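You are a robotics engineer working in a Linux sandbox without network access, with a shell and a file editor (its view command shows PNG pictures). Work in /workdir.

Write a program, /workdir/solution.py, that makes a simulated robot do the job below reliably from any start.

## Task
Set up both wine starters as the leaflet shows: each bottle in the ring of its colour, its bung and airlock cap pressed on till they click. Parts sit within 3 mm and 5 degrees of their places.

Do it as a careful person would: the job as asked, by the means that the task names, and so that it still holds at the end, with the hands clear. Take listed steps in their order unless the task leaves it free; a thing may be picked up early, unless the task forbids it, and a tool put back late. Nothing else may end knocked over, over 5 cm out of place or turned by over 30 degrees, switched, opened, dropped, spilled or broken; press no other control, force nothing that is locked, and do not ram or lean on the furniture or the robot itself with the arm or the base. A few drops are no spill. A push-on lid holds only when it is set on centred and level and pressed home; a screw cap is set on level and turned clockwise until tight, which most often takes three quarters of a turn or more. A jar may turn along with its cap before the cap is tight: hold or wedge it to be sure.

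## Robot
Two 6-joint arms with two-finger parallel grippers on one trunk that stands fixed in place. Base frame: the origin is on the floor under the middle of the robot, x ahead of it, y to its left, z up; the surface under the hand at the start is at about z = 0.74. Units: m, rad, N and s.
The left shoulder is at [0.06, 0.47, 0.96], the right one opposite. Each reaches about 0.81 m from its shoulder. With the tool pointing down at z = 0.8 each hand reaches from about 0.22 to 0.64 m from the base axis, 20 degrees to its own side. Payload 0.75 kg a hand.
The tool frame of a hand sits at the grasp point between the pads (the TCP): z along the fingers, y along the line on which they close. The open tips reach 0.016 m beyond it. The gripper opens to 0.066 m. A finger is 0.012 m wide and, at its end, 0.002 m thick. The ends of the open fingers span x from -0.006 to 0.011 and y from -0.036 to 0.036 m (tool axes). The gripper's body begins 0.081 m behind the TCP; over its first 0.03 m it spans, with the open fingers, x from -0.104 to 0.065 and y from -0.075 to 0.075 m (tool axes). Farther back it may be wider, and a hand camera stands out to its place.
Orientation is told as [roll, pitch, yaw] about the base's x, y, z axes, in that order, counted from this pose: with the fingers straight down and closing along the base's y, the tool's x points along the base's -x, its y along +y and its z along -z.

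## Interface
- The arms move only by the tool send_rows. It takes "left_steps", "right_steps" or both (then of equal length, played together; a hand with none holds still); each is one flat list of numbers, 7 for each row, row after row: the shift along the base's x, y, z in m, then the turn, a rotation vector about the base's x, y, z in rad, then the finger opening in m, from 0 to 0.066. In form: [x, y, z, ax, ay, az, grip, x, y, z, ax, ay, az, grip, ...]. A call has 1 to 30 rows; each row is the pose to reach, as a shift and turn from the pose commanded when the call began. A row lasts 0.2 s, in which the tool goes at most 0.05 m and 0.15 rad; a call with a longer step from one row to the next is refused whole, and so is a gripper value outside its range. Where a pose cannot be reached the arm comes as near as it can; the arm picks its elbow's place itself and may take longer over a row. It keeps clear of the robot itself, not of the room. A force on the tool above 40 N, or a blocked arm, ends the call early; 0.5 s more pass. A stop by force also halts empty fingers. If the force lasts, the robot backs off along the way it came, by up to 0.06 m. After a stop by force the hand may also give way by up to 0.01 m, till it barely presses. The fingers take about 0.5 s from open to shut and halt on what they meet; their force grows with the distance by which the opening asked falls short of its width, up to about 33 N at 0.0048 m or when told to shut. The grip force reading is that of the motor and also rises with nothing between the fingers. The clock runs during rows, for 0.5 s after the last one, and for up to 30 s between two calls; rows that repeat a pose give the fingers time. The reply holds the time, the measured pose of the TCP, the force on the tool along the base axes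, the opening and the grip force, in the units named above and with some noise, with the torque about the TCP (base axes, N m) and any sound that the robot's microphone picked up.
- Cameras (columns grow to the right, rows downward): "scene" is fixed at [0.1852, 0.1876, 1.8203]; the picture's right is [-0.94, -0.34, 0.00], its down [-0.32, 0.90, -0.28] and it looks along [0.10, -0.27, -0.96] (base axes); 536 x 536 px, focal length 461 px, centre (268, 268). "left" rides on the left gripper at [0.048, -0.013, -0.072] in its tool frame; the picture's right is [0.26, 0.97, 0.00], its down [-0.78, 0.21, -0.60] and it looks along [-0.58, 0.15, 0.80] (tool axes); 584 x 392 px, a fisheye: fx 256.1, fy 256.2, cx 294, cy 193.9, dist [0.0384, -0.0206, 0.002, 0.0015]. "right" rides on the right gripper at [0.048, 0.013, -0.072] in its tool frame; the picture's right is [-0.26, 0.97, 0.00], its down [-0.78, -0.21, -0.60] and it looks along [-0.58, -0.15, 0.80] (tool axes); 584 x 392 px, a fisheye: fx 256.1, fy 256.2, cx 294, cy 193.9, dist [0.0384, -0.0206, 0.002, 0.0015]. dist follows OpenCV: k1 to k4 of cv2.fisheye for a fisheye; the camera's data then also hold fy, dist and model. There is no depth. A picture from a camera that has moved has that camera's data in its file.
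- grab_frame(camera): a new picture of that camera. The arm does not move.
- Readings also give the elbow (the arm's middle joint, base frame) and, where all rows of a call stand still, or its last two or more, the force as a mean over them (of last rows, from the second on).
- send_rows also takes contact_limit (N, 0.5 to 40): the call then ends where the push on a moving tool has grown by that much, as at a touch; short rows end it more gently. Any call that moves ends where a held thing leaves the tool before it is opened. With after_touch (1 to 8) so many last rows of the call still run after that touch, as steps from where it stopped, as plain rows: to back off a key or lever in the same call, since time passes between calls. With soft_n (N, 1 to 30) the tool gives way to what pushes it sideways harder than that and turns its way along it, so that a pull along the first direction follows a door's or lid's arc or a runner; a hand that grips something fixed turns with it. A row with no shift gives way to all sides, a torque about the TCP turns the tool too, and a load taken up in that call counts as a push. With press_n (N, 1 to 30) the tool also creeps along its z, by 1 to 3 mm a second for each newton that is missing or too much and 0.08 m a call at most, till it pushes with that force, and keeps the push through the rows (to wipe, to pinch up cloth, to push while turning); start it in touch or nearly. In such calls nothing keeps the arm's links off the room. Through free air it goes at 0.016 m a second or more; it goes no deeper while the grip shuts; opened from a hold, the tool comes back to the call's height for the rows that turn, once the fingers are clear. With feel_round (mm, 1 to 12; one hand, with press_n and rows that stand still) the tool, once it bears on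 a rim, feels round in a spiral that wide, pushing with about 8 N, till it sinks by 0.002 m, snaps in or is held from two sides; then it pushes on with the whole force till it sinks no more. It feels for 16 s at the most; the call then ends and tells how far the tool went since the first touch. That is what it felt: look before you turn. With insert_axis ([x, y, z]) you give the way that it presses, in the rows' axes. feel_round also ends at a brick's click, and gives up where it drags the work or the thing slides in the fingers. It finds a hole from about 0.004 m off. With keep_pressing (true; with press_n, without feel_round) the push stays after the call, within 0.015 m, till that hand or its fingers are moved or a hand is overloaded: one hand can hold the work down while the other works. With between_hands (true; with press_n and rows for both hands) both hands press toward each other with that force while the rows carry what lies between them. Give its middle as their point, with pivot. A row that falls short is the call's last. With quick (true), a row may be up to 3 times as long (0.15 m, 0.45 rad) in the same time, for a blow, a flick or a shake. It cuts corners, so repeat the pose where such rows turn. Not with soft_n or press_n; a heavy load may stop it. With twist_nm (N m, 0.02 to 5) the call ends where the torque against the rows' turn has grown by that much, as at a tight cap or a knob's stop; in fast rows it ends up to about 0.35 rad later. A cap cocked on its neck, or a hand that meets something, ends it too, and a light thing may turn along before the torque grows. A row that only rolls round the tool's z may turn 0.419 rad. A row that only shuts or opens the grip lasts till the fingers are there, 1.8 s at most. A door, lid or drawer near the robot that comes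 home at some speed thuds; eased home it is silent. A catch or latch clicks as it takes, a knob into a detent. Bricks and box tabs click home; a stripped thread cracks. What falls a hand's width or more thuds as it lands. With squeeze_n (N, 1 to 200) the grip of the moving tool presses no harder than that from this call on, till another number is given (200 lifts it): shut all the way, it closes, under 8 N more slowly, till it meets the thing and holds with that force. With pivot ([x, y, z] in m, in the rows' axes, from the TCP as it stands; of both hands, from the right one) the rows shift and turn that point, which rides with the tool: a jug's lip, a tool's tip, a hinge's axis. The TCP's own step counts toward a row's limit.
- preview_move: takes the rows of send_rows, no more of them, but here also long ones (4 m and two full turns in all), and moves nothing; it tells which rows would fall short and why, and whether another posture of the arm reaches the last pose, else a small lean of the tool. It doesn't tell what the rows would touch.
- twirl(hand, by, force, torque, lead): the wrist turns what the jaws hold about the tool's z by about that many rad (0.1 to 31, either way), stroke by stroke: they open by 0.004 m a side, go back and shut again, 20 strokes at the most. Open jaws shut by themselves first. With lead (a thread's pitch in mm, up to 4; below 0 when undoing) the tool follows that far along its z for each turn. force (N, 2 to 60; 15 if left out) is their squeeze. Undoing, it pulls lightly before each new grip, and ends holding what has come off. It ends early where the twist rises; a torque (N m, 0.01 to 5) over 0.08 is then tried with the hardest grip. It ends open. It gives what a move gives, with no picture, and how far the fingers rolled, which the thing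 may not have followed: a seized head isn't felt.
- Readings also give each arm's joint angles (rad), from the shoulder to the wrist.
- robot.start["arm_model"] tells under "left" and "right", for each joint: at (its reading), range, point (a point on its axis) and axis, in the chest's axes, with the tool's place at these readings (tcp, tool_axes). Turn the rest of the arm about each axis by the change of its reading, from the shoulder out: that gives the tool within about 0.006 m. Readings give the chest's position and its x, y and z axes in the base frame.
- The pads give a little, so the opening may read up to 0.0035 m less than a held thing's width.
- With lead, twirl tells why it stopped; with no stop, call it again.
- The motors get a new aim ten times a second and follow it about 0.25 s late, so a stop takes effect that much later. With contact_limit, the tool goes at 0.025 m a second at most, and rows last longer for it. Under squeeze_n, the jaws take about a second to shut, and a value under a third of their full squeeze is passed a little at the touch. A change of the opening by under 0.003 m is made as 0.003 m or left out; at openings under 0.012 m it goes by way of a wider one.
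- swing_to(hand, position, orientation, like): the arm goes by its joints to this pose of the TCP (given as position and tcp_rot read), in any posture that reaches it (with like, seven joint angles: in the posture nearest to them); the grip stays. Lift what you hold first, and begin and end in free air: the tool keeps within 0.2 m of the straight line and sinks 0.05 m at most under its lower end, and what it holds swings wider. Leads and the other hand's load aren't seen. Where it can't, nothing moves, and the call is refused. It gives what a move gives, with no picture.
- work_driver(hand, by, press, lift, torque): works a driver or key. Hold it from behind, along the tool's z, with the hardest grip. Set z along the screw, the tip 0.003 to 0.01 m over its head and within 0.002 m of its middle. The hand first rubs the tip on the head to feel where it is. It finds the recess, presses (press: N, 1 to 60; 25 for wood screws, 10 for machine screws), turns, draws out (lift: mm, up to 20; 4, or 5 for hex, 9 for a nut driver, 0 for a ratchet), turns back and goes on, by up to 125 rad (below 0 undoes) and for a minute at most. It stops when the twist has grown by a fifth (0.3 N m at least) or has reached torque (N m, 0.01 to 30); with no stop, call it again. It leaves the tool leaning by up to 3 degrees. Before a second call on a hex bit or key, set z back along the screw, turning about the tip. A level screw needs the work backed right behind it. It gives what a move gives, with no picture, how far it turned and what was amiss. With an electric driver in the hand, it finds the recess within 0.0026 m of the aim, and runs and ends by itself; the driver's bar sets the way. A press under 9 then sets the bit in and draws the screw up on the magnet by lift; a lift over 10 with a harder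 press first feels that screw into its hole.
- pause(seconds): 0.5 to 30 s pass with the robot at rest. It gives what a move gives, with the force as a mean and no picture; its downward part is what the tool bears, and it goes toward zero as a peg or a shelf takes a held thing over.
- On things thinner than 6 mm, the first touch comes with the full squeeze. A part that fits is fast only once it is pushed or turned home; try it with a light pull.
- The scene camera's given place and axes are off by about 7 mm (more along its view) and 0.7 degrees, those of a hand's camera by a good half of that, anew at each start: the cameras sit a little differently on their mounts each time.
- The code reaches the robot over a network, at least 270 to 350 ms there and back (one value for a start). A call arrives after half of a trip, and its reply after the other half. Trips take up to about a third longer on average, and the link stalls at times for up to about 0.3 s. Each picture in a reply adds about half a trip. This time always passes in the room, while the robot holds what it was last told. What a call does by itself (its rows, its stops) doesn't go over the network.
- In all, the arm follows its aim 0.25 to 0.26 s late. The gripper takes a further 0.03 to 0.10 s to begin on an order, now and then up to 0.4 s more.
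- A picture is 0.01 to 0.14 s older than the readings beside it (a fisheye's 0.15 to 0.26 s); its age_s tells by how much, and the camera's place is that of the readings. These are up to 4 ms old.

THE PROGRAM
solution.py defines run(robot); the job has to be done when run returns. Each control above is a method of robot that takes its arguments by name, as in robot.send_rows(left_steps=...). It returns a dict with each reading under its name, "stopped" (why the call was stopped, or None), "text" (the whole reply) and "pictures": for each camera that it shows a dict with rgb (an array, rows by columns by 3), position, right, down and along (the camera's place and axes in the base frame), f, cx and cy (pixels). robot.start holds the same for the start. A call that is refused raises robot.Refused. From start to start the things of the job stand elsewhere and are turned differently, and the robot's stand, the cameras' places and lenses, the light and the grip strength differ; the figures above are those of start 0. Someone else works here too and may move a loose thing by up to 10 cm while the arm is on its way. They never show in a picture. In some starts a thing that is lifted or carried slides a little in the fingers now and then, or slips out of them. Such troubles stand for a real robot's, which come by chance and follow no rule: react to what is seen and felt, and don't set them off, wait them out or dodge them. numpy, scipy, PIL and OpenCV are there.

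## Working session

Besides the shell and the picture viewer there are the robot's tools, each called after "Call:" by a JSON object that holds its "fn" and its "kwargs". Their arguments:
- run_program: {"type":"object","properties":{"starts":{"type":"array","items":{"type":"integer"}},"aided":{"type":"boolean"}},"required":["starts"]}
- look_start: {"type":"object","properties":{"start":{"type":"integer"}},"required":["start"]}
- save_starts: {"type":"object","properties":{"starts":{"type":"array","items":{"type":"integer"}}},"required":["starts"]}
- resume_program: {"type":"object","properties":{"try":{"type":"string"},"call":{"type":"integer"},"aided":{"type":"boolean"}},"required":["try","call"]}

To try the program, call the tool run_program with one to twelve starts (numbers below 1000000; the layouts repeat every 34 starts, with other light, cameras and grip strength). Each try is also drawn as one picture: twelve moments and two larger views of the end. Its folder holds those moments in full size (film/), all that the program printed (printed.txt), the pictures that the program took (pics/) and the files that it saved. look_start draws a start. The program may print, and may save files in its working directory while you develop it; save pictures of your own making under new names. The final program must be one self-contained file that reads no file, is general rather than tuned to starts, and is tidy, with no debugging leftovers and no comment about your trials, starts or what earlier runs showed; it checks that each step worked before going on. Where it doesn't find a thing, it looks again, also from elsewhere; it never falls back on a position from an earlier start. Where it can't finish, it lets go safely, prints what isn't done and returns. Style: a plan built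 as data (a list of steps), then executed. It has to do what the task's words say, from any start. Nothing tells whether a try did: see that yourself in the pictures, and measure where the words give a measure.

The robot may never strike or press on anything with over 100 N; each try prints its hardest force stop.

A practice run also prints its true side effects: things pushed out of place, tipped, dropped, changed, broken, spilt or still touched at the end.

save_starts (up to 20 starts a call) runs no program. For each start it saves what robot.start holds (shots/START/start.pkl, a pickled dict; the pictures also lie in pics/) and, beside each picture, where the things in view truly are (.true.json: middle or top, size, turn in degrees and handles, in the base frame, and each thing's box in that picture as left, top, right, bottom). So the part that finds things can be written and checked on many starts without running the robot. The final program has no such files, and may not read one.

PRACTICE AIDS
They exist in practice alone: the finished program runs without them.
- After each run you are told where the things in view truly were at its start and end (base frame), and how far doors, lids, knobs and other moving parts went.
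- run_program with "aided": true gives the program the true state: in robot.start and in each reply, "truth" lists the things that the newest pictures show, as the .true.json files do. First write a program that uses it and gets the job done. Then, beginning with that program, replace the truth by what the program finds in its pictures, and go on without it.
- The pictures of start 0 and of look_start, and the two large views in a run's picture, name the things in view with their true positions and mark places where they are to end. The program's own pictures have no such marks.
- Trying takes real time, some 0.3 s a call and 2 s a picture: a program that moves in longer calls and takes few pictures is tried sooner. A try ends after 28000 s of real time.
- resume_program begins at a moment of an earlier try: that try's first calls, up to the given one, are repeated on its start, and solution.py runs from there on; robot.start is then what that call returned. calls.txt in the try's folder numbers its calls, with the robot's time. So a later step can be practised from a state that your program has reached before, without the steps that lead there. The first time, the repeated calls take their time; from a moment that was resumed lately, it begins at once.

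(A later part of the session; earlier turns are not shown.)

View /workdir/runs/044_start105/film.png

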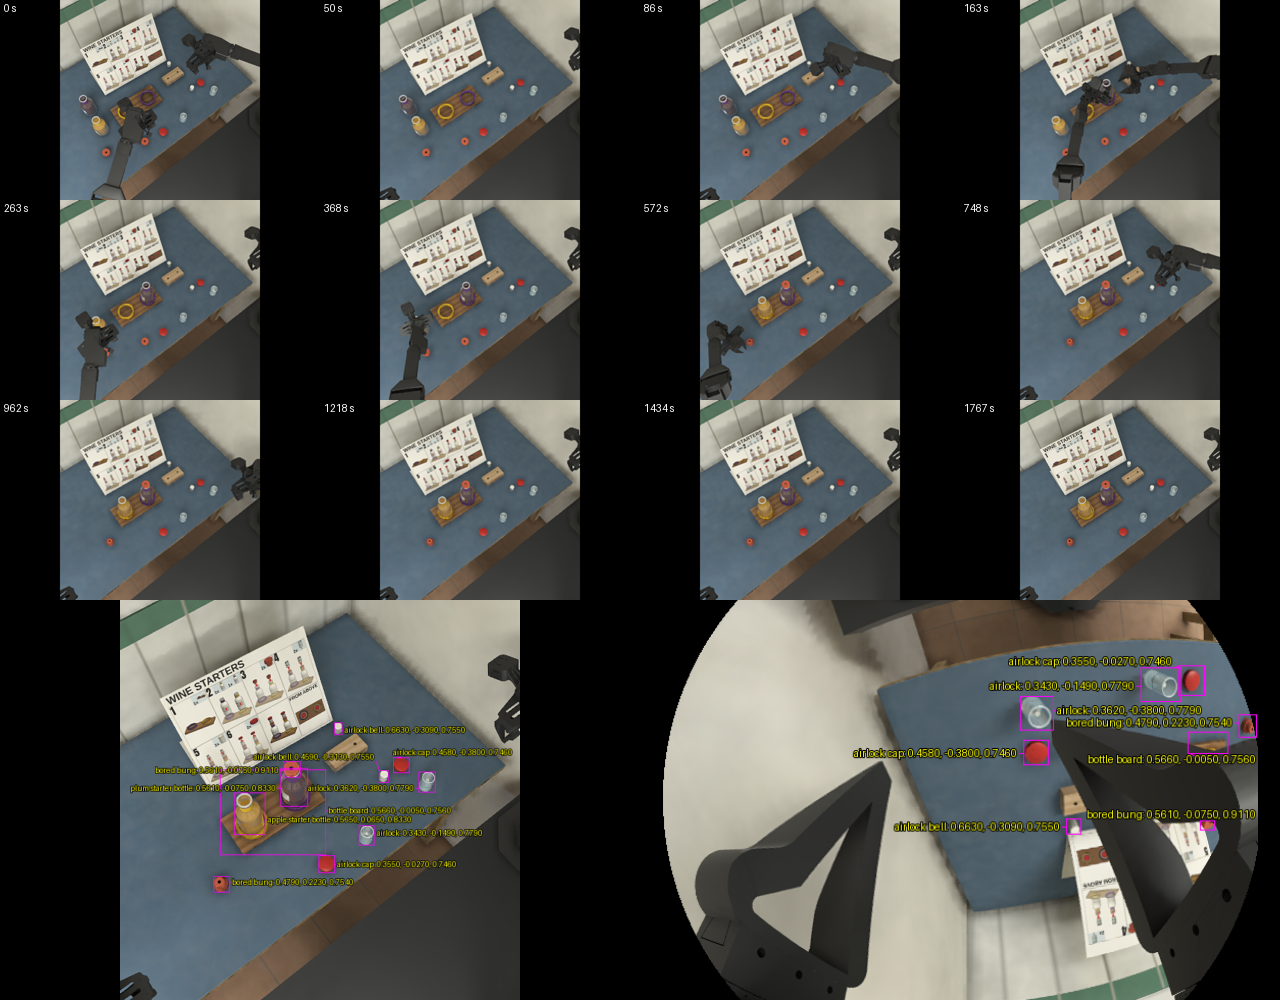

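```bash
cd /workdir && cat src/60_skills.py
```

```text
# ---------------------------------------------------------------- seating a part

HARDEST = 35  # the force reading at which pressing ends
GENTLY = 6  # the rows for a step that may end in a touch; a jolt would shift the bell


def in_hand(tool, swing):
    """The freedom of a part between the pads: it may slide along them and swing about the grip."""
    return freedom([2.5 * MM, 0.7 * MM, 2.5 * MM], [1 * DEG, swing, 1 * DEG], tool @ PAD, tool.R)


def carrying(arm, planned, target):
    """The pose near a planned one in which the tool has its part at a target."""
    part = planned @ arm.held.pose
    return Pose(target.p, turn_onto(part.axis, target.axis) @ part.R) @ arm.held.pose.inverse()


class Lowering:
    """A hand lowers its part to a target on the table."""

    def __init__(self, hold, target):
        self.arm, self.planned, self.target = hold.arm, hold.tool, target
        self.robot, self.name = self.arm.robot, self.arm.held.name
        self.fitting, self.clicks = FITTINGS[self.name], self.robot.clicks

    @property
    def foot(self):
        return self.arm.held.pose.p

    def position(self):
        """Where the part's foot is, counted from its target."""
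        return self.arm.pose() @ self.foot - self.target.p

    def goal(self, height):
        """The tool pose that has the part's foot at a height."""
        return carrying(self.arm, self.planned, self.target.shifted(height * UP))

    def press(self, end, limit):
        """Go down toward a height, pushing harder at each stall, till a click or a limit of force."""
        arm, bias = self.arm, self.arm.bias
        force, height = 0, self.position()[2]
        while force <= limit and self.robot.clicks == self.clicks and norm(arm.force) < HARDEST:
            arm.payload = self.fitting.weight - force
            arm.step(self.goal(max(height - 4 * MM, end)), self.foot, GENTLY)
            force += 3 * (self.position()[2] > height - 1 * MM)
            height = min(height, self.position()[2])
        arm.bias = bias


class Seating(Lowering):
    """One hand puts its part on a seat while the other hand's camera watches from the side."""

    def __init__(self, hold, stack, world):
        super().__init__(hold, None)
        self.seat, self.world = top_of(stack), world
        self.column = stack[1:] or stack[:1]  # the things that stand as one under the part
        self.doubt = np.eye(3) * (5 * MM) ** 2  # the covariance of the seat's place, counted from the hand
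        self.offset = Pose(np.zeros(3))  # what the watching camera's reckoned pose is off by

    def position(self):
        """Where the part's foot is in the frame of the seat."""
        return self.seat.pose.inverse() @ (self.arm.pose() @ self.foot)

    def goal(self, height):
        return carrying(self.arm, self.planned, self.seat.pose @ Pose(height * UP))

    def across(self, view):
        """Two directions across a view's line of sight to the seat."""
        return turn_onto(UP, self.seat.pose @ (self.seat.height * UP) - view.pose.p)[:, :2]

    def crosswise(self, view):
        """Those shifts of the seat that a view can tell, and the doubt that it leaves."""
        across = self.across(view)
        shifts = self.doubt @ across @ np.linalg.inv(np.linalg.cholesky(across.T @ self.doubt @ across)).T
        return shifting(shifts), self.doubt - shifts @ shifts.T + np.eye(3) * (1.2 * MM) ** 2

    def sight_column(self, view, others):
        """Move the column to where a view shows it, if it does so."""
        shifts, doubt = self.crosswise(view)
        shift = search(self.column, shifts, [view], others)
        move(self.column, shift)
        if max(showing(thing, [view], others) for thing in self.column) > 0.8:
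            self.doubt = doubt
        else:
            move(self.column, -shift)

    def measure(self, spread, looseness=1.0):
        """Fit the part, the column and the watching camera, which may be off by a spread,
        to a picture from each hand. The looseness is the part's share of its freedom in the grip."""
        views = own, side = self.robot.look(self.arm, self.robot.other(self.arm))
        tool, seat, column, reckoned = self.arm.pose(), self.seat, self.column, side.pose
        side.pose = reckoned @ self.offset
        part, loose = self.arm.carried, looseness * in_hand(tool, self.fitting.swing)
        others = [*self.world.things, part]
        move([part], search([part], loose, [own], inertia=0.12))
        self.sight_column(own, others)
        move([side], -search(column, freedom([1.3 * spread] * 3), [side], others))
        shifts, self.doubt = self.crosswise(side)
        move([side, *column], -search([part], shifts, [side], others))
        sway = [shifting(1.5 * MM * self.across(view)) for view in views if outlines(column, [view], others)]
        fit([([part], 0.4 * loose), (column, np.hstack([*sway, on_seat(seat, 0, 0.4 * DEG)])),
             ([side], freedom([spread] * 3, [0.3 * DEG] * 3, part.middle))], views, others)
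        shown = showing(part, views, others), showing(part, [side], others) / looseness, showing(seat, [side], others)
        if min(shown) < 0.5:
            raise Miss(f"the {self.name} and the {seat.name} do not show as they should")
        self.offset, self.arm.held.pose = reckoned.inverse() @ side.pose, tool.inverse() @ part.pose

    def enter(self):
        """Bring the foot past the rim; where it lands on the rim, lift it and aim again."""
        arm, rim, play = self.arm, self.fitting.rim, self.fitting.play
        self.measure(5 * MM)
        arm.glide(self.goal(rim + 13 * MM), 0.25)
        self.measure(2 * MM)
        for _ in range(3):
            arm.settle(self.goal(rim + 4 * MM), self.foot, 1.5 * play)
            self.measure(1.5 * MM)
            arm.settle(self.goal(rim + 3 * MM), self.foot, play)
            bias = arm.bias
            if self.sink():
                return
            arm.bias = bias
            arm.glide(self.goal(rim + 7 * MM), 0.2)
        raise Miss(f"the {self.name} does not go into the {self.seat.name}")

    def sink(self):
        """Go down in small steps and tell whether the foot got past the rim without stalling on it."""
        rim, stalls = self.fitting.rim, 0
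        for _ in range(8):
            height = self.position()[2]
            if height < rim - 3 * MM or stalls == 3:
                break
            self.arm.step(self.goal(min(height, rim + 3 * MM) - 3.5 * MM), self.foot, GENTLY)
            stalls += height - 0.8 * MM < self.position()[2] < rim + 1.5 * MM
        return self.position()[2] < rim - 3 * MM

    def release(self):
        """The tool pose from which a part is dropped, with the fingertips just over the rim.
        Slanting fingers let it fall a little ahead of them, so they stay back by as much."""
        fitting, gripped = self.fitting, (self.arm.held.pose.inverse() @ PAD)[2]
        tool = self.goal(fitting.home + fitting.drop + fitting.grip - gripped)
        return tool.shifted(0.8 * MM * unit(level(tool.R[:, 0])))

    def finish(self):
        """Press the part home, or bring its top over the middle of the place that it drops onto."""
        fitting, held = self.fitting, self.arm.held
        if fitting.drop:
            self.arm.glide(self.release().shifted(3 * MM * UP), 0.15)
            self.measure(1 * MM, 0.2)
            self.arm.settle(self.release(), held.pose @ (held.height * UP), fitting.play, 12)
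        else:
            if fitting.clicks:
                self.arm.grip(0)
            self.press(fitting.home, fitting.force)

    def retreat(self):
        """Lift the part clear of the seat again."""
        arm, fitting = self.arm, self.fitting
        arm.payload = fitting.weight
        arm.glide(arm.pose().shifted(max(fitting.home + fitting.drop + LIFT - self.position()[2], 0) * UP), 0.25)

    def inspect(self, part):
        """Whether a part that was let go shows at home on its seat."""
        views = own, side = self.robot.look(self.arm, self.robot.other(self.arm))
        side.pose, part.pose = side.pose @ self.offset, home_pose(self.name, self.seat)
        others, shifts = self.world.things, freedom([2 * MM] * 3)
        for view in views:
            move([view], -search([*self.column, part], shifts, [view], others))
        fit([([part], on_seat(part, 1.5 * MM, 2 * DEG)), (self.column, on_seat(self.seat, 1.5 * MM, 0.4 * DEG)),
             ([own], freedom([2 * MM] * 3, [0.3 * DEG] * 3, part.middle))], views, others)
        return showing(part, views, others) > 0.6 and at_home(part, self.seat)


# ---------------------------------------------------------------- skills

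# Stations of the left hand as x, y, z, twist and pitch; those of the right hand are mirrored.
PARK = (0.26, 0.47, 1.1, 0, 0)
TOUR = ((0.22, 0.31, 1.06, 1.0, -0.12), (0.20, -0.05, 1.06, 0.95, 0.22), (0.37, 0.24, 1.06, 0.6, 0.08),
        (0.45, 0.20, 1.06, 1.05, -0.28), (0.48, 0.19, 1.06, -0.26, 0.02), (0.41, 0.28, 1.06, -0.8, -0.38),
        (0.49, 0.40, 1.06, -1.2, -0.37))
AWKWARD = 3.5  # the cost from which a part is rather set down and taken anew


def station(arm, x, y, z, twist, pitch):
    side = np.sign(arm.shoulder[1])
    place = np.array([x, side * y, z])
    return arm.solve(Pose(place, tool_axes(arm.heading(place) + side * twist, pitch)))


class Worker:
    """The robot's skills. Each checks its outcome and raises Trouble if that is amiss."""

    def __init__(self, controls):
        self.robot, self.world = Robot(controls), World()
        self.arms, self.random = self.robot.arms, np.random.default_rng(0)
        self.variety = 0.0  # how much looks and holds differ from the usual ones, up to 1

    def whim(self):
        return self.variety * self.random.uniform(0, 1.5)

    def travel(self, arm, goal):
        if goal is None:
            raise Trouble(f"the {arm.side} arm does not reach")
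        if np.abs(goal - arm.q).max() > 0.03:
            for leg in route(arm, goal, [*self.world.obstacles(), Limb(self.robot.other(arm))]):
                arm.follow(leg, 0.6 if arm.held else 1.0)

    def park(self, arm):
        self.travel(arm, station(arm, *PARK))

    def rise(self):
        """Lift both hands from any posture by the shoulder, then swing them aside."""
        for arm in self.arms:
            path = [arm.q]
            while arm.pose(path[-1]).p[2] < 1.06 and len(path) < 90:
                path.append(path[-1] + [0, -0.02, 0, 0, 0.02 * (path[-1][4] < 2), 0])
            arm.follow(path)
        for arm in sorted(self.arms, key=lambda arm: norm(arm.pose().p - arm.pose(station(arm, *PARK)).p)):
            arm.swing(station(arm, *PARK))

    def withdraw(self):
        """Empty both hands safely and take them clear of the table."""
        for arm in sorted(self.arms, key=lambda arm: arm.held is not None):
            arm.payload = arm.held and FITTINGS[arm.held.name].weight or 0.0
            if arm.held:
                self.put_away(arm)
            elif clearances(arm, [arm.q], arm.gap, self.world.things)[0] < ROOM:
                self.back_off(arm)
            try:
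                self.park(arm)
            except Trouble:
                if not any(each.held for each in self.arms):
                    self.rise()

    def tour(self, variety):
        """Pictures of the table from both hands, from stations that vary by so much."""
        views = []
        for arm in self.arms:
            arm.grip(OPEN)
            for values in (*TOUR, PARK):
                change = variety * self.random.uniform(-1, 1, 5) * [0.03, 0.04, 0, 0.3, 0.1] * (values != PARK)
                q = station(arm, *(values + change))
                if q is not None:
                    arm.follow(np.linspace(arm.q, q, 20)[1:])
                    views += self.robot.look(arm)
        return views

    def survey(self):
        """Take stock with empty hands; look again from elsewhere if something is missing."""
        first = self.world.board is None
        self.rise() if first else self.withdraw()
        views = self.tour(self.variety)
        if first:
            calibrate(self.arms, views)
        world = self.world.take_stock(views)
        if any(map(world.missing, FITTINGS)):
            world = self.world.take_stock(views + self.tour(1))
        self.world = world

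    def find_again(self, arm, part, spread):
        """Correct the pose of a loose part by a look from close by; returns that view."""
        views, motions = self.robot.look(arm), np.hstack([on_table(part, spread), freedom([0, 0, spread / 2])])
        if locate(part, motions, views, self.world.things) < 0.75:
            raise Trouble(f"the {part.name} is not where it was")
        return views[0]

    def grips(self, arm):
        return abs(arm.gap - FITTINGS[arm.held.name].width) < 6 * MM

    def finds_in_hand(self, arm):
        """Whether the part shows in the hand. Notes how it sits there, for it may have slid or swung."""
        name, views = arm.held.name, self.robot.look(arm)
        if not self.grips(arm):
            return False
        tool, swing = arm.pose(), FITTINGS[name].swing
        usual, room = tool @ arm.held.pose, Thing(name, None).height - (arm.held.pose.inverse() @ PAD)[2]
        shown, part = identify(name, [usual], lambda _: in_hand(tool, swing), views, ())
        if shown < 1.1:
            swing = swing if shown > 0.8 else Fitting.swing
            others = [usual.shifted(-slide * usual.axis).turned(turn(angle * tool.R[:, 1]), tool @ PAD)
                      for angle in (0, 4 * swing, -4 * swing) for slide in np.arange(0, room + 5 * MM, 8 * MM)]
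            better, moved = identify(name, others, lambda _: 2.5 * in_hand(tool, swing), views, ())
            shown, part = (better, moved) if better > shown + 0.2 or shown < 0.8 else (shown, part)
        if shown > 0.8:
            arm.held.pose = tool.inverse() @ part.pose
        return shown > 0.8

    def check_hold(self, arm):
        if not self.finds_in_hand(arm):
            raise Trouble(f"the {arm.held.name} is not in the hand as it should be")

    def reach_for(self, hold, part):
        """Bring the open hand before a part and tell whether that lies the way round it was thought to."""
        arm = hold.arm
        self.park(self.robot.other(arm))
        self.travel(arm, arm.solve(backed(hold.tool)))
        arm.grip(hold.opening)
        grasp = part.pose.inverse() @ hold.tool
        self.find_again(arm, part, 6 * MM)
        arm.glide(backed(part.pose @ grasp, BACK_OFF / 2), 0.3)
        if wrong_way_round(part, self.find_again(arm, part, 3 * MM)):
            part.pose = part.end_for_end()
            self.back_off(arm)
            return False
        hold.tool = part.pose @ grasp
        return True

    def grasp(self, hold, part, squeeze):
        """Close in on the part before the hand, look once more and take hold of it."""
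        arm, grasp = hold.arm, part.pose.inverse() @ hold.tool
        arm.glide(backed(hold.tool, 4 * MM), 0.3)
        self.find_again(arm, part, 2 * MM)
        arm.settle(part.pose @ grasp, PAD, FITTINGS[part.name].play)
        for force in sorted({LIGHT_GRIP, squeeze}):
            arm.grip(0, force)
        held = arm.pose().inverse() @ part.pose
        arm.held = Thing(part.name, held.shifted([0, -(held @ ((grasp @ PAD)[2] * UP))[1], 0]))
        self.world.loose.remove(part)
        self.check_hold(arm)

    def pick(self, hold, part):
        arm, fitting = hold.arm, FITTINGS[part.name]
        self.grasp(hold, part, fitting.squeeze)
        arm.payload, self.robot.clicks = fitting.weight, 0
        arm.glide(arm.pose().shifted(LIFT * UP), 0.25)
        self.check_hold(arm)

    def stand_up(self, hold, bottle):
        """Raise a lying bottle by its neck in a light grip, so that it swings upright, and set it down."""
        arm, fitting = hold.arm, FITTINGS[bottle.name]
        self.grasp(hold, bottle, 16)
        path = raised(arm, arm.q, TABLE + fitting.grip + LIFT)
        if path is None:
            raise Trouble(f"the {bottle.name} cannot be raised")
        arm.payload = fitting.weight
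        arm.follow(path, 0.25)
        arm.grip(0, fitting.squeeze)
        tool = arm.pose()
        lying, hinge = tool @ arm.held.pose, tool.R[:, 1]
        hanging = unit(UP - hinge[2] * hinge) + 0.15 * lying.axis
        arm.held.pose = tool.inverse() @ lying.turned(turn_onto(lying.axis, hanging), tool @ PAD)
        self.put_away(arm)

    def back_off(self, arm):
        """Draw the hand back along its fingers, as far as the arm allows."""
        paths = (arm.line(arm.pose(), backed(arm.pose(), share * BACK_OFF)) for share in (1, 0.6, 0.3))
        arm.follow(next(filter(None, paths), [arm.q]), 0.3)

    def let_go(self, arm):
        """Open the hand and draw it back; returns the part where it was left."""
        part = arm.carried
        if arm.payload:
            arm.bear(0)
        arm.held = None
        self.world.loose.append(part)
        arm.grip(opening_for(part.name))
        self.back_off(arm)
        return part

    def set_down(self, hold, target):
        """Lower the held part till the table bears it, and let go."""
        arm, lowering = hold.arm, Lowering(hold, target)
        self.travel(arm, arm.solve(lowering.goal(LIFT)))
        arm.glide(lowering.goal(7 * MM), 0.25)
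        arm.settle(lowering.goal(4 * MM), lowering.foot, 1 * MM)
        lowering.press(-4 * MM, 0 if not lowering.fitting.weight else 3)
        self.let_go(arm)

    def put_away(self, arm):
        """Empty a hand: let go of what is borne already, set anything else down on a free place."""
        self.finds_in_hand(arm)
        part = arm.carried
        borne = (part.pose @ part.surface)[:, 2].min() < TABLE + 8 * MM
        if borne or not self.grips(arm) or any(entered(part, stack) for stack in self.world.stacks.values()):
            self.let_go(arm)
            return
        handy = arm.shoulder + 0.45 * unit(level(part.pose.p - arm.shoulder))
        places = sorted(self.world.free_places(), key=lambda place: norm(place - handy) + 0.1 * self.whim())
        for target in itertools.chain(map(Pose, places), *(resting_poses(part.name, place) for place in places[:60])):
            hold = best_hold(arm, part.name, target, arm.held.pose.inverse(), self.world.obstacles(), self.whim)
            if hold:
                self.set_down(hold, target)
                return
        raise Trouble(f"there is no place for the {part.name}")

    def watch(self, hold, seat, tried=()):
        """Bring the free hand to where it sees the top of a seat across the other hand's view.
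        Returns its line of sight, which differs from those tried before."""
        arm, helper, furniture = hold.arm, self.robot.other(hold.arm), self.world.furniture
        point = seat.pose @ ((seat.height + (30 if arm.held.name in BANDS else 5) * MM) * UP)
        tools = (hold.tool, hold.tool.shifted(LIFT * UP), backed(hold.tool))
        busy = Limb(arm, arm.q, *(q for q in map(arm.solve, tools) if q is not None))
        hiding = [thing for thing in self.world.things if norm(level(thing.pose.p - point)) > 0.02]
        looks = looks_across(helper, point, point - (hold.tool @ arm.mount).p, furniture, tried)
        self.travel(helper, outlook(helper, point, looks, [*self.world.obstacles(), busy], hiding + furniture, self.whim))
        return point - (helper.pose() @ helper.mount).p

    def peek(self, airlock):
        """Look down into an airlock and tell whether a bell hides its red floor."""
        mouth = airlock.pose @ (airlock.height * UP)
        arm, seen = min(self.arms, key=lambda arm: norm(arm.shoulder - mouth)), replace(airlock)
        self.park(self.robot.other(arm))
        self.travel(arm, outlook(arm, mouth, looks_down(arm, mouth), self.world.obstacles(), (), self.whim))
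        arm.grip(OPEN)
        view, = self.robot.look(arm)
        if locate(seen, freedom([3 * MM] * 3), [view], ()) < 0.8:
            raise Trouble("the airlock does not show from above")
        return bell_shows(seen, view)

    def seat(self, arm, stack, tried=()):
        """Put the held part on top of a stack; after a miss, try again and watch from elsewhere."""
        name, seat = arm.held.name, top_of(stack)
        target = home_pose(name, seat).shifted(FITTINGS[name].drop * UP)
        obstacles = self.world.obstacles(*stack[-2:])
        hold = best_hold(arm, name, target, arm.held.pose.inverse(), obstacles, self.whim, 0.4)
        if hold is None:
            raise Trouble(f"the {name} cannot be seated as it is held")
        self.travel(arm, arm.solve(hold.tool.shifted(LIFT * UP)))
        sight = self.watch(hold, seat, tried)
        self.check_hold(arm)
        seating = Seating(hold, stack, self.world)
        try:
            seating.enter()
            seating.finish()
            pressed = FITTINGS[name].force and not self.robot.clicks
            if pressed and not (self.finds_in_hand(arm) and entered(arm.carried, stack)):
                raise Miss(f"the {name} has moved in the hand and not gone in")
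        except Miss:
            seating.retreat()
            if len(tried) == 2:
                raise
            self.seat(arm, stack, (*tried, sight))
        else:
            self.conclude(seating, stack)

    def reseat(self, part, stack):
        """Take a part that rests in its seat once more and press it home."""
        obstacles = self.world.obstacles(part, *stack[-2:])
        choice = best_move(self.arms, part, part.pose, (obstacles, obstacles), True, self.whim)
        if choice is None:
            raise Trouble(f"the {part.name} cannot be reached")
        if self.reach_for(choice.pick, part):
            self.grasp(choice.pick, part, FITTINGS[part.name].squeeze)
            self.watch(choice.pick, top_of(stack))
            seating = Seating(choice.pick, stack, self.world)
            seating.measure(3 * MM)
            seating.finish()
            self.conclude(seating, stack)

    def conclude(self, seating, stack):
        """Let go of a part in its seat and check that it stays at home."""
        part, seat = self.let_go(seating.arm), seating.seat
        if not (self.peek(seat) if part.name == "bell" else seating.inspect(part)):
            raise Trouble(f"the {part.name} does not sit right on the {seat.name}")
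        if not self.is_fast(part):
            raise Trouble(f"the {part.name} has not clicked")
        self.accept(part, stack)
        self.park(self.robot.other(seating.arm))

    def is_fast(self, part):
        """Whether a click was heard since a part was picked up, if it is one that needs it."""
        return self.robot.clicks > 0 or not FITTINGS[part.name].clicks

    def accept(self, part, stack):
        part.pose, self.robot.clicks = home_pose(part.name, top_of(stack)), 0
        self.world.loose = [thing for thing in self.world.loose if thing is not part]
        stack.append(part)

    def choose(self, name, stack):
        """The move that takes a loose part to a stack or, failing a good one, nearer to it."""
        target = home_pose(name, top_of(stack)).shifted(FITTINGS[name].drop * UP)
        side = np.sign(2 * stack[0].pose.p[1] - sum(each[0].pose.p[1] for each in self.world.stacks.values()))
        parts = sorted((part for part in self.world.loose if part.name == name), key=lambda part: -side * part.pose.p[1])
        options = []
        for rank, part in enumerate(parts):
            obstacles = self.world.obstacles(part), self.world.obstacles(part, *stack[-2:])
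            fallen = name in BANDS and part.lies
            direct = best_move(self.arms, part, None if fallen else target, obstacles, not fallen, self.whim)
            options += [(direct.cost + 2 * rank, direct)] if direct else []
            if fallen or min((cost for cost, _ in options), default=np.inf) < AWKWARD:
                break
            options += [(cost + 2 * rank, first) for cost, first in itertools.islice(self.relays(part, target, obstacles), 10)]
        if not options:
            raise Trouble(f"no {name} is in sight and in reach")
        return min(options, key=lambda option: option[0])[1]

    def relays(self, part, target, obstacles):
        """Moves that set a part down where it can be taken on to a target, with the cost of both.
        It is set upright if one grip can do that, and else laid on its side."""
        def remoteness(place):
            return max(norm(place - arm.shoulder) for arm in self.arms)

        places = sorted(self.world.free_places(), key=remoteness)[:24]
        upright = [Pose(place) for place in places if part.pose.axis[2] > -0.5]
        lying = [pose for place in places for pose in resting_poses(part.name, place, 45 * DEG)[2:] if part.pose.axis[2] < 0.85]
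        for pose in upright + lying:
            first = best_move(self.arms, part, pose, obstacles[:1] * 2, False, self.whim)
            second = first and best_move(self.arms, Thing(part.name, pose), target, obstacles, True, self.whim)
            if second:
                yield first.cost + second.cost + AWKWARD, first

    def carry_out(self, move, stack):
        if move.target is None:
            self.stand_up(move.pick, move.part)
            return
        self.pick(move.pick, move.part)
        if move.seats:
            self.seat(move.pick.arm, stack)
        else:
            self.set_down(move.place, move.target)

    def advance(self, name, stack):
        """Do the next thing that brings a part of that name onto a stack."""
        part = next((part for part in self.world.loose if entered(part, stack)), None)
        if name == "bell" and self.variety and self.peek(top_of(stack)):
            part = part or Thing(name, home_pose(name, top_of(stack)))
        if part and at_home(part, top_of(stack)) and self.is_fast(part):
            self.accept(part, stack)
        elif part:
            self.reseat(part, stack)
        else:
            choice = self.choose(name, stack)
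            if self.reach_for(choice.pick, choice.part):
                self.carry_out(choice, stack)
```

```bash
cd /workdir && cat src/50_space.py; ls runs/044_start105/pics | sed -n 200,260p | tr '\n' ' '; cat dev/st.py | head -60
```

```text
# ---------------------------------------------------------------- keeping clear

# The hand's body and camera as spheres (x, y, z, radius) in the tool frame, in millimetres.
HAND_BODY = np.array([(x, y, -96, 18) for x in (-20, 20) for y in (-60, -36, -12, 12, 36, 60)]
                     + [(x, y, -96, 18) for x in (-45, -67, -88) for y in (-7, 7)]
                     + [(50, y, -88, 21) for y in (-12, 12)] + [(0, 0, z, 46) for z in (-135, -168, -200)]) * MM
FINGER = np.array([(x, y, 16 - back, 0.5 + back / 25) for back in (0, 7, 15, 25, 37, 51, 67, 83)
                   for x in (7.3 + 0.25 * back, 3 - 0.05 * back, -1.3 - 0.36 * back)
                   for y in (0.5 + back / 25, 2 + 0.4 * back)]) * MM
ROOM = 25 * MM  # the clearance kept on the way


def spheres(arm, q, gap, held=None):
    """Centres and radii that cover the fingers, the hand, the arm and a held part."""
    tool, _, (shoulder, _, elbow, wrist, _, _) = arm.chain(q + arm.deviation(q))
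    local = [(FINGER + [0, gap / 2, 0, 0]) * [1, side, 1, 1] for side in (-1, 1)] + [HAND_BODY]
    if held:
        local.append(np.pad(held.pose @ held.surface, [(0, 0), (0, 1)]))
    local = np.vstack(local)
    links = np.vstack([np.linspace(wrist, elbow, 7), np.linspace(elbow, shoulder, 6)[1:3]])
    return np.vstack([tool @ local[:, :3], links]), np.r_[local[:, 3], np.full(len(links), 0.048)]


def clearances(arm, path, gap, obstacles, held=None):
    """The least distance to the table and to obstacles at each of some joint positions."""
    centres, radii = map(np.array, zip(*(spheres(arm, q, gap, held) for q in path)))
    least = centres[..., 2] - TABLE - radii
    fingers = least[:, :2 * len(FINGER)]
    fingers += np.minimum(12 * fingers, 12 * MM)  # they may come close to the table
    for obstacle in obstacles:
        least = np.minimum(least, obstacle.distance(centres) - radii)
    return least.min(1)


class Limb:
    """An arm, at one or more joint positions, as an obstacle for the other."""

    def __init__(self, arm, *path):
        self.centres, self.radii = map(np.concatenate, zip(*(spheres(arm, q, OPEN, arm.held) for q in path or [arm.q])))

    def distance(self, points):
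        gaps = cdist(points.reshape(-1, 3), self.centres) - self.radii
        return gaps.min(1).reshape(points.shape[:-1]) - 10 * MM


def raised(arm, q, height):
    """A straight way up to a height, drawn toward the shoulder or away from it as reach demands."""
    start = arm.pose(q)
    if start.p[2] > height - 0.01:
        return []
    inward = unit(level(arm.shoulder - start.p))
    paths = [arm.line(start, start.shifted((height - start.p[2]) * UP + pull * inward))
             for pull in (0, 0.03, -0.03, 0.06, -0.06, 0.1, 0.15)]
    return min(filter(None, paths), key=lambda path: max(strain(path[-1]), strain(q) + 0.3), default=None)


def sweeps(arm, start, goal):
    """Ways between two joint positions: round the shoulder with the tool steady, then by the joints."""
    count = int(np.abs(goal - start).max() / 0.035) + 3
    ends = [arm.pose(q) for q in (start, goal)]
    turns = [arm.heading(pose.p) for pose in ends]
    first, last = (pose.turned(about_z(-angle), arm.shoulder) for pose, angle in zip(ends, turns))
    spin = bearing(last.R[:, 1]) - bearing(first.R[:, 1])
    spin = (spin + np.pi) % (2 * np.pi) - np.pi
    lean = rotvec(about_z(-spin) @ last.R @ first.R.T)
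    path = [arm.solve(Pose(first.p + share * (last.p - first.p), about_z(share * spin) @ turn(share * lean) @ first.R)
                      .turned(about_z(turns[0] + share * (turns[1] - turns[0])), arm.shoulder))
            for share in np.linspace(0, 1, count)]
    if all(q is not None for q in path) and np.abs(np.diff(path, axis=0)).max() < 0.35:
        yield path[1:]
    yield list(np.linspace(start, goal, count)[1:])


def route(arm, goal, obstacles):
    """The lowest way to joint positions that keeps clear, as legs: up, across and down."""
    best, best_lack = None, np.inf
    for height in np.r_[0, np.arange(0.84, 1.25, 0.04)]:
        up, down = raised(arm, arm.q, height), raised(arm, goal, height)
        if up is None or down is None or (height and not up and not down):
            continue
        for across in sweeps(arm, [arm.q, *up][-1], [goal, *down][-1]):
            legs = [leg for leg in (up, across, [goal, *down][-2::-1] if down else []) if len(leg)]
            path = [arm.q, *itertools.chain(*legs)]
            poses = [arm.pose(q) for q in path]
            if arm.held and arm.held.name in BANDS:
                leans = [angle_between((pose @ arm.held.pose).axis, UP) for pose in poses]
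                if max(leans) > leans[0] + 13 * DEG:
                    continue
            clear = clearances(arm, path, arm.gap, obstacles, arm.held)
            gone = np.r_[0, np.cumsum(norm(np.diff([pose.p for pose in poses], axis=0)))]
            wanted = np.minimum(ROOM, np.minimum(clear[0] + 0.1 * gone, clear[-1] + 0.1 * (gone[-1] - gone)))
            lack = (wanted - clear).max()
            if lack < 2 * MM:
                return legs
            if lack < best_lack and np.all(clear > np.minimum(wanted - 4 * MM, 10 * MM)):
                best, best_lack = legs, lack
    if best is None:
        raise Trouble(f"there is no free way for the {arm.side} arm")
    return best


# ---------------------------------------------------------------- choosing holds and outlooks

BACK_OFF, LIFT = 75 * MM, 45 * MM
# Angles between the fingers and a part's axis, in degrees; beyond 65 a part cannot be seated.
PITCHES = (35, 44, 27, 18, 55, 8, 65, 78, 90, 102, 115, 130, 145, -5, -25, -40, -55, -65, -78, -90, -102, -115, -130, -145)
USUAL_SPARE, LEAST_SPARE = 22 * MM, 11 * MM  # by how much the open hand is wider than a part


@dataclass
class Hold:
    cost: float
    arm: Arm
    tool: Pose
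    opening: float


def backed(tool, way=BACK_OFF):
    return tool @ Pose(-way * UP)


def opening_for(name, spare=USUAL_SPARE):
    return min(FITTINGS[name].width + spare, OPEN)


def strain(q):
    """A cost for joint positions that are near their ends, stretch the elbow or twist the wrist."""
    margin = np.minimum(q - JOINTS_LOW, JOINTS_HIGH - q)
    return 16 * np.sum(np.maximum([0.25, 0.25, 0.5, 0.25, 0.25, 0.25] - margin, 0) ** 2) + 0.15 * abs(q[3]) + 0.1 * abs(q[5])


def grasp_for(name, pitch):
    """The pose of the tool in the frame of a part that it holds with its fingers at a pitch."""
    axes, fitting = tool_axes(0, pitch * DEG), FITTINGS[name]
    grip = fitting.grip - np.interp(abs(pitch), [35, 55], [0, fitting.lower])
    if abs(pitch) > 90:
        grip = min(grip, Thing(name, None).height - 10 * MM)
    return Pose(grip * UP - axes @ PAD, axes)


def best_hold(arm, name, pose, grasp, obstacles, random, reserve=1.0, spares=(USUAL_SPARE,)):
    """The best way round its axis for an arm to have a part at a pose in a grasp, or None.
    The reserve keeps the joints off their ends and the fingers from lying level."""
    if norm(pose.p - arm.shoulder) > 0.92:
        return None
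    options = []
    for spin in np.arange(0, 360, 10) * DEG:
        tool = pose @ Pose(np.zeros(3), about_z(spin)) @ grasp
        if tool.R[2, 2] < -0.35 * reserve and abs(tool.R[2, 1]) < 0.5:
            ends = (tool, tool.shifted(LIFT * UP), backed(tool), backed(tool, BACK_OFF / 2))
            path = list(itertools.takewhile(lambda q: q is not None, (arm.solve(end, 0.06 * reserve) for end in ends)))
            if len(path) == len(ends):
                cost = max(map(strain, path)) + 4 * abs(tool.R[2, 1]) + random()
                options += [(cost + 2 * rank, tool, path, opening_for(name, spare)) for rank, spare in enumerate(spares)]
    best = None
    for cost, tool, path, opening in sorted(options, key=lambda option: option[0]):
        if best and cost > best.cost:
            break
        clear = clearances(arm, path, opening, obstacles).min()
        cost += 5 * max(1 - clear / ROOM, 0) ** 2 + max(5 - clear / MM, 0)
        if clear > 1 * MM and (not best or cost < best.cost):
            best = Hold(cost, arm, tool, opening)
    return best


def best_move(arms, part, target, obstacles, seated, random):
    """The cheapest pair of holds that takes a part to a target pose in one grip, or None.
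    With no target, a lying part is only to be taken up, and will swing upright in the grip."""
    best, least = None, np.inf
    swing, model = 0 if target else 90, Thing(part.name, Pose(np.zeros(3)))
    costs = sorted((min(abs(pitch - swing * np.sign(pitch) - FITTINGS[part.name].pitch) / 22, 3), pitch) for pitch in PITCHES)
    for (cost, pitch), arm in itertools.product(costs, arms):
        grasp = grasp_for(part.name, pitch)
        cramped = (model.distance(grasp @ HAND_BODY[:, :3]) - HAND_BODY[:, 3]).min() < 18 * MM
        if cost < least - 0.7 and not cramped and not (seated and abs(pitch) > 65):
            pick = best_hold(arm, part.name, part.pose, grasp, obstacles[0], random, spares=(USUAL_SPARE, LEAST_SPARE))
            place = best_hold(arm, part.name, target, grasp, obstacles[1], random) if pick and target else pick
            if place and cost + pick.cost + place.cost < least:
                best, least = (pick, place), cost + pick.cost + place.cost
    return best and Move(least, part, target, seated, *best)


@dataclass
class Move:
    cost: float
    part: Thing
    target: Pose
    seats: bool
    pick: Hold
    place: Hold


def looks_across(arm, point, direction, backdrops, tried):
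    """Ways (cost, line of sight, tool axes) to see a point from the side, across a direction.
    Lines of sight that end on a backdrop, or that are like ones tried before, cost more."""
    around = point + 35 * MM * np.vstack([np.eye(3), -np.eye(3)])
    for azimuth, dip in grid(np.arange(0, 360, 15), (24, 36, 50)) * DEG:
        sight, crossing = about_z(azimuth) @ about_y(dip)[:, 0], abs(np.sin(azimuth - bearing(direction)))
        if crossing > 0.55 and sight @ level(point - arm.shoulder) > -0.1:
            cost = 3 * (1 - crossing) + dip / (40 * DEG)
            cost += 1.5 * sum(other.pierced(around, point + sight).mean() for other in backdrops)
            cost += 2 * sum(angle_between(sight, other) < 22 * DEG for other in tried)
            for aside, tip in ((0, 16), (-25, 12), (25, 12)):
                yield cost + abs(aside) / 60, sight, tool_axes(azimuth + aside * DEG, (90 - tip) * DEG - dip)


def looks_down(arm, point):
    """Ways to see a point from steeply above; a rolled hand brings its camera farther out."""
    heading = arm.heading(point)
    for dip, pitch, roll in itertools.product((86, 79, 72, 65), range(0, 61, 15), range(-150, 151, 30)):
        sight = about_z(heading) @ about_y(dip * DEG)[:, 0]
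        axes = tool_axes(heading, pitch * DEG) @ about_z(roll * DEG)
        right, down, along = sight @ axes @ arm.mount.R
        if abs(right) < along and -0.62 * along < down < 0:
            yield (86 - dip) / 10 + abs(roll) / 150, sight, axes


def outlook(arm, point, looks, obstacles, hiding, random):
    """The best joint positions for one of some ways to see a point, or None."""
    options = [(cost + 8 * distance + random(), point - distance * sight, axes)
               for (cost, sight, axes), distance in itertools.product(looks, (0.15, 0.18, 0.22, 0.27, 0.35))]
    best, least = None, np.inf
    for cost, eye, axes in sorted(options, key=lambda option: option[0]):
        tool = Pose(eye - axes @ arm.mount.p, axes)
        q = arm.solve(tool) if cost < least else None
        if q is not None and cost + strain(q) < least:
            around = point + 22 * MM * np.vstack([np.eye(3), -np.eye(3)])
            seen = not any(other.pierced(around, eye).any() for other in (*hiding, *finger_blocks(tool, OPEN)))
            if seen and clearances(arm, [q], OPEN, obstacles)[0] > ROOM:
                best, least = q, cost + strain(q)
    return best


402_right.png 405_right.json 405_right.png 408_right.json 408_right.png 411_right.json 411_right.png 417_left.json 417_left.png 420_left.json 420_left.png 423_left.json 423_left.png 426_left.json 426_left.png 429_left.json 429_left.png 432_left.json 432_left.png 435_left.json 435_left.png 439_right.json 439_right.png 443_right.json 443_right.png 446_right.json 446_right.png 449_right.json 449_right.png 452_right.json 452_right.png 455_right.json 455_right.png 458_right.json 458_right.png 463_left.json 463_left.png 466_left.json 466_left.png 469_left.json 469_left.png 472_left.json 472_left.png 475_left.json 475_left.png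 478_left.json 478_left.png 481_left.json 481_left.png 486_right.json 486_right.png 489_right.json 489_right.png 492_right.json 492_right.png 495_right.json 495_right.png 498_right.json 498_right.png 501_right.json 501_right.png """state(srcdir, run, index): replay a recorded run up to a call and save the worker's state"""
import sys,pickle,glob,numpy as np,cv2,types
def load(src):
    S=types.ModuleType('S'); sys.modules['S']=S
    for f in sorted(glob.glob(f'/workdir/{src}/*.py')): exec(compile(open(f).read(),f,'exec'),S.__dict__)
    return S
class End(BaseException): pass
class Replay:
    class Refused(Exception): pass
    def __init__(s,L,stop): s.L=L; s.i=0; s.start=L[0]['reply']; s.stop=stop
    def __getattr__(s,name):
        def call(**kw):
            s.i+=1
            if s.i>=min(len(s.L),s.stop): raise End()
            e=s.L[s.i]
            if e['name']!=name: print('diverged',s.i,name,e['name']); raise End()
            if 'refused' in e: raise s.Refused(e['refused'])
            r=dict(e['reply'])
            if r.get('pictures'): r['pictures']={c:dict(p,rgb=cv2.imdecode(p['rgb'],1)) for c,p in r['pictures'].items()}
            return r
        return call
if __name__=='__main__':
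    S=load(sys.argv[1]); run=sys.argv[2]; stop=int(sys.argv[3])
    L=pickle.load(open(glob.glob(f'/workdir/runs/{run}/log.pkl')[0],'rb')); R=Replay(L,stop); S.TRIES=6; W=[]
    i0=S.Worker.__init__
    def init(w,c): i0(w,c); W.append(w)
    S.Worker.__init__=init
    try: S.run(R)
    except End: pass
    w=W[0]
    for a in w.arms: a.robot=None
    pickle.dump((w.arms,w.world),open(f'/workdir/dev/st_{run}_{stop}.pkl','wb')); print('saved',R.i)
```

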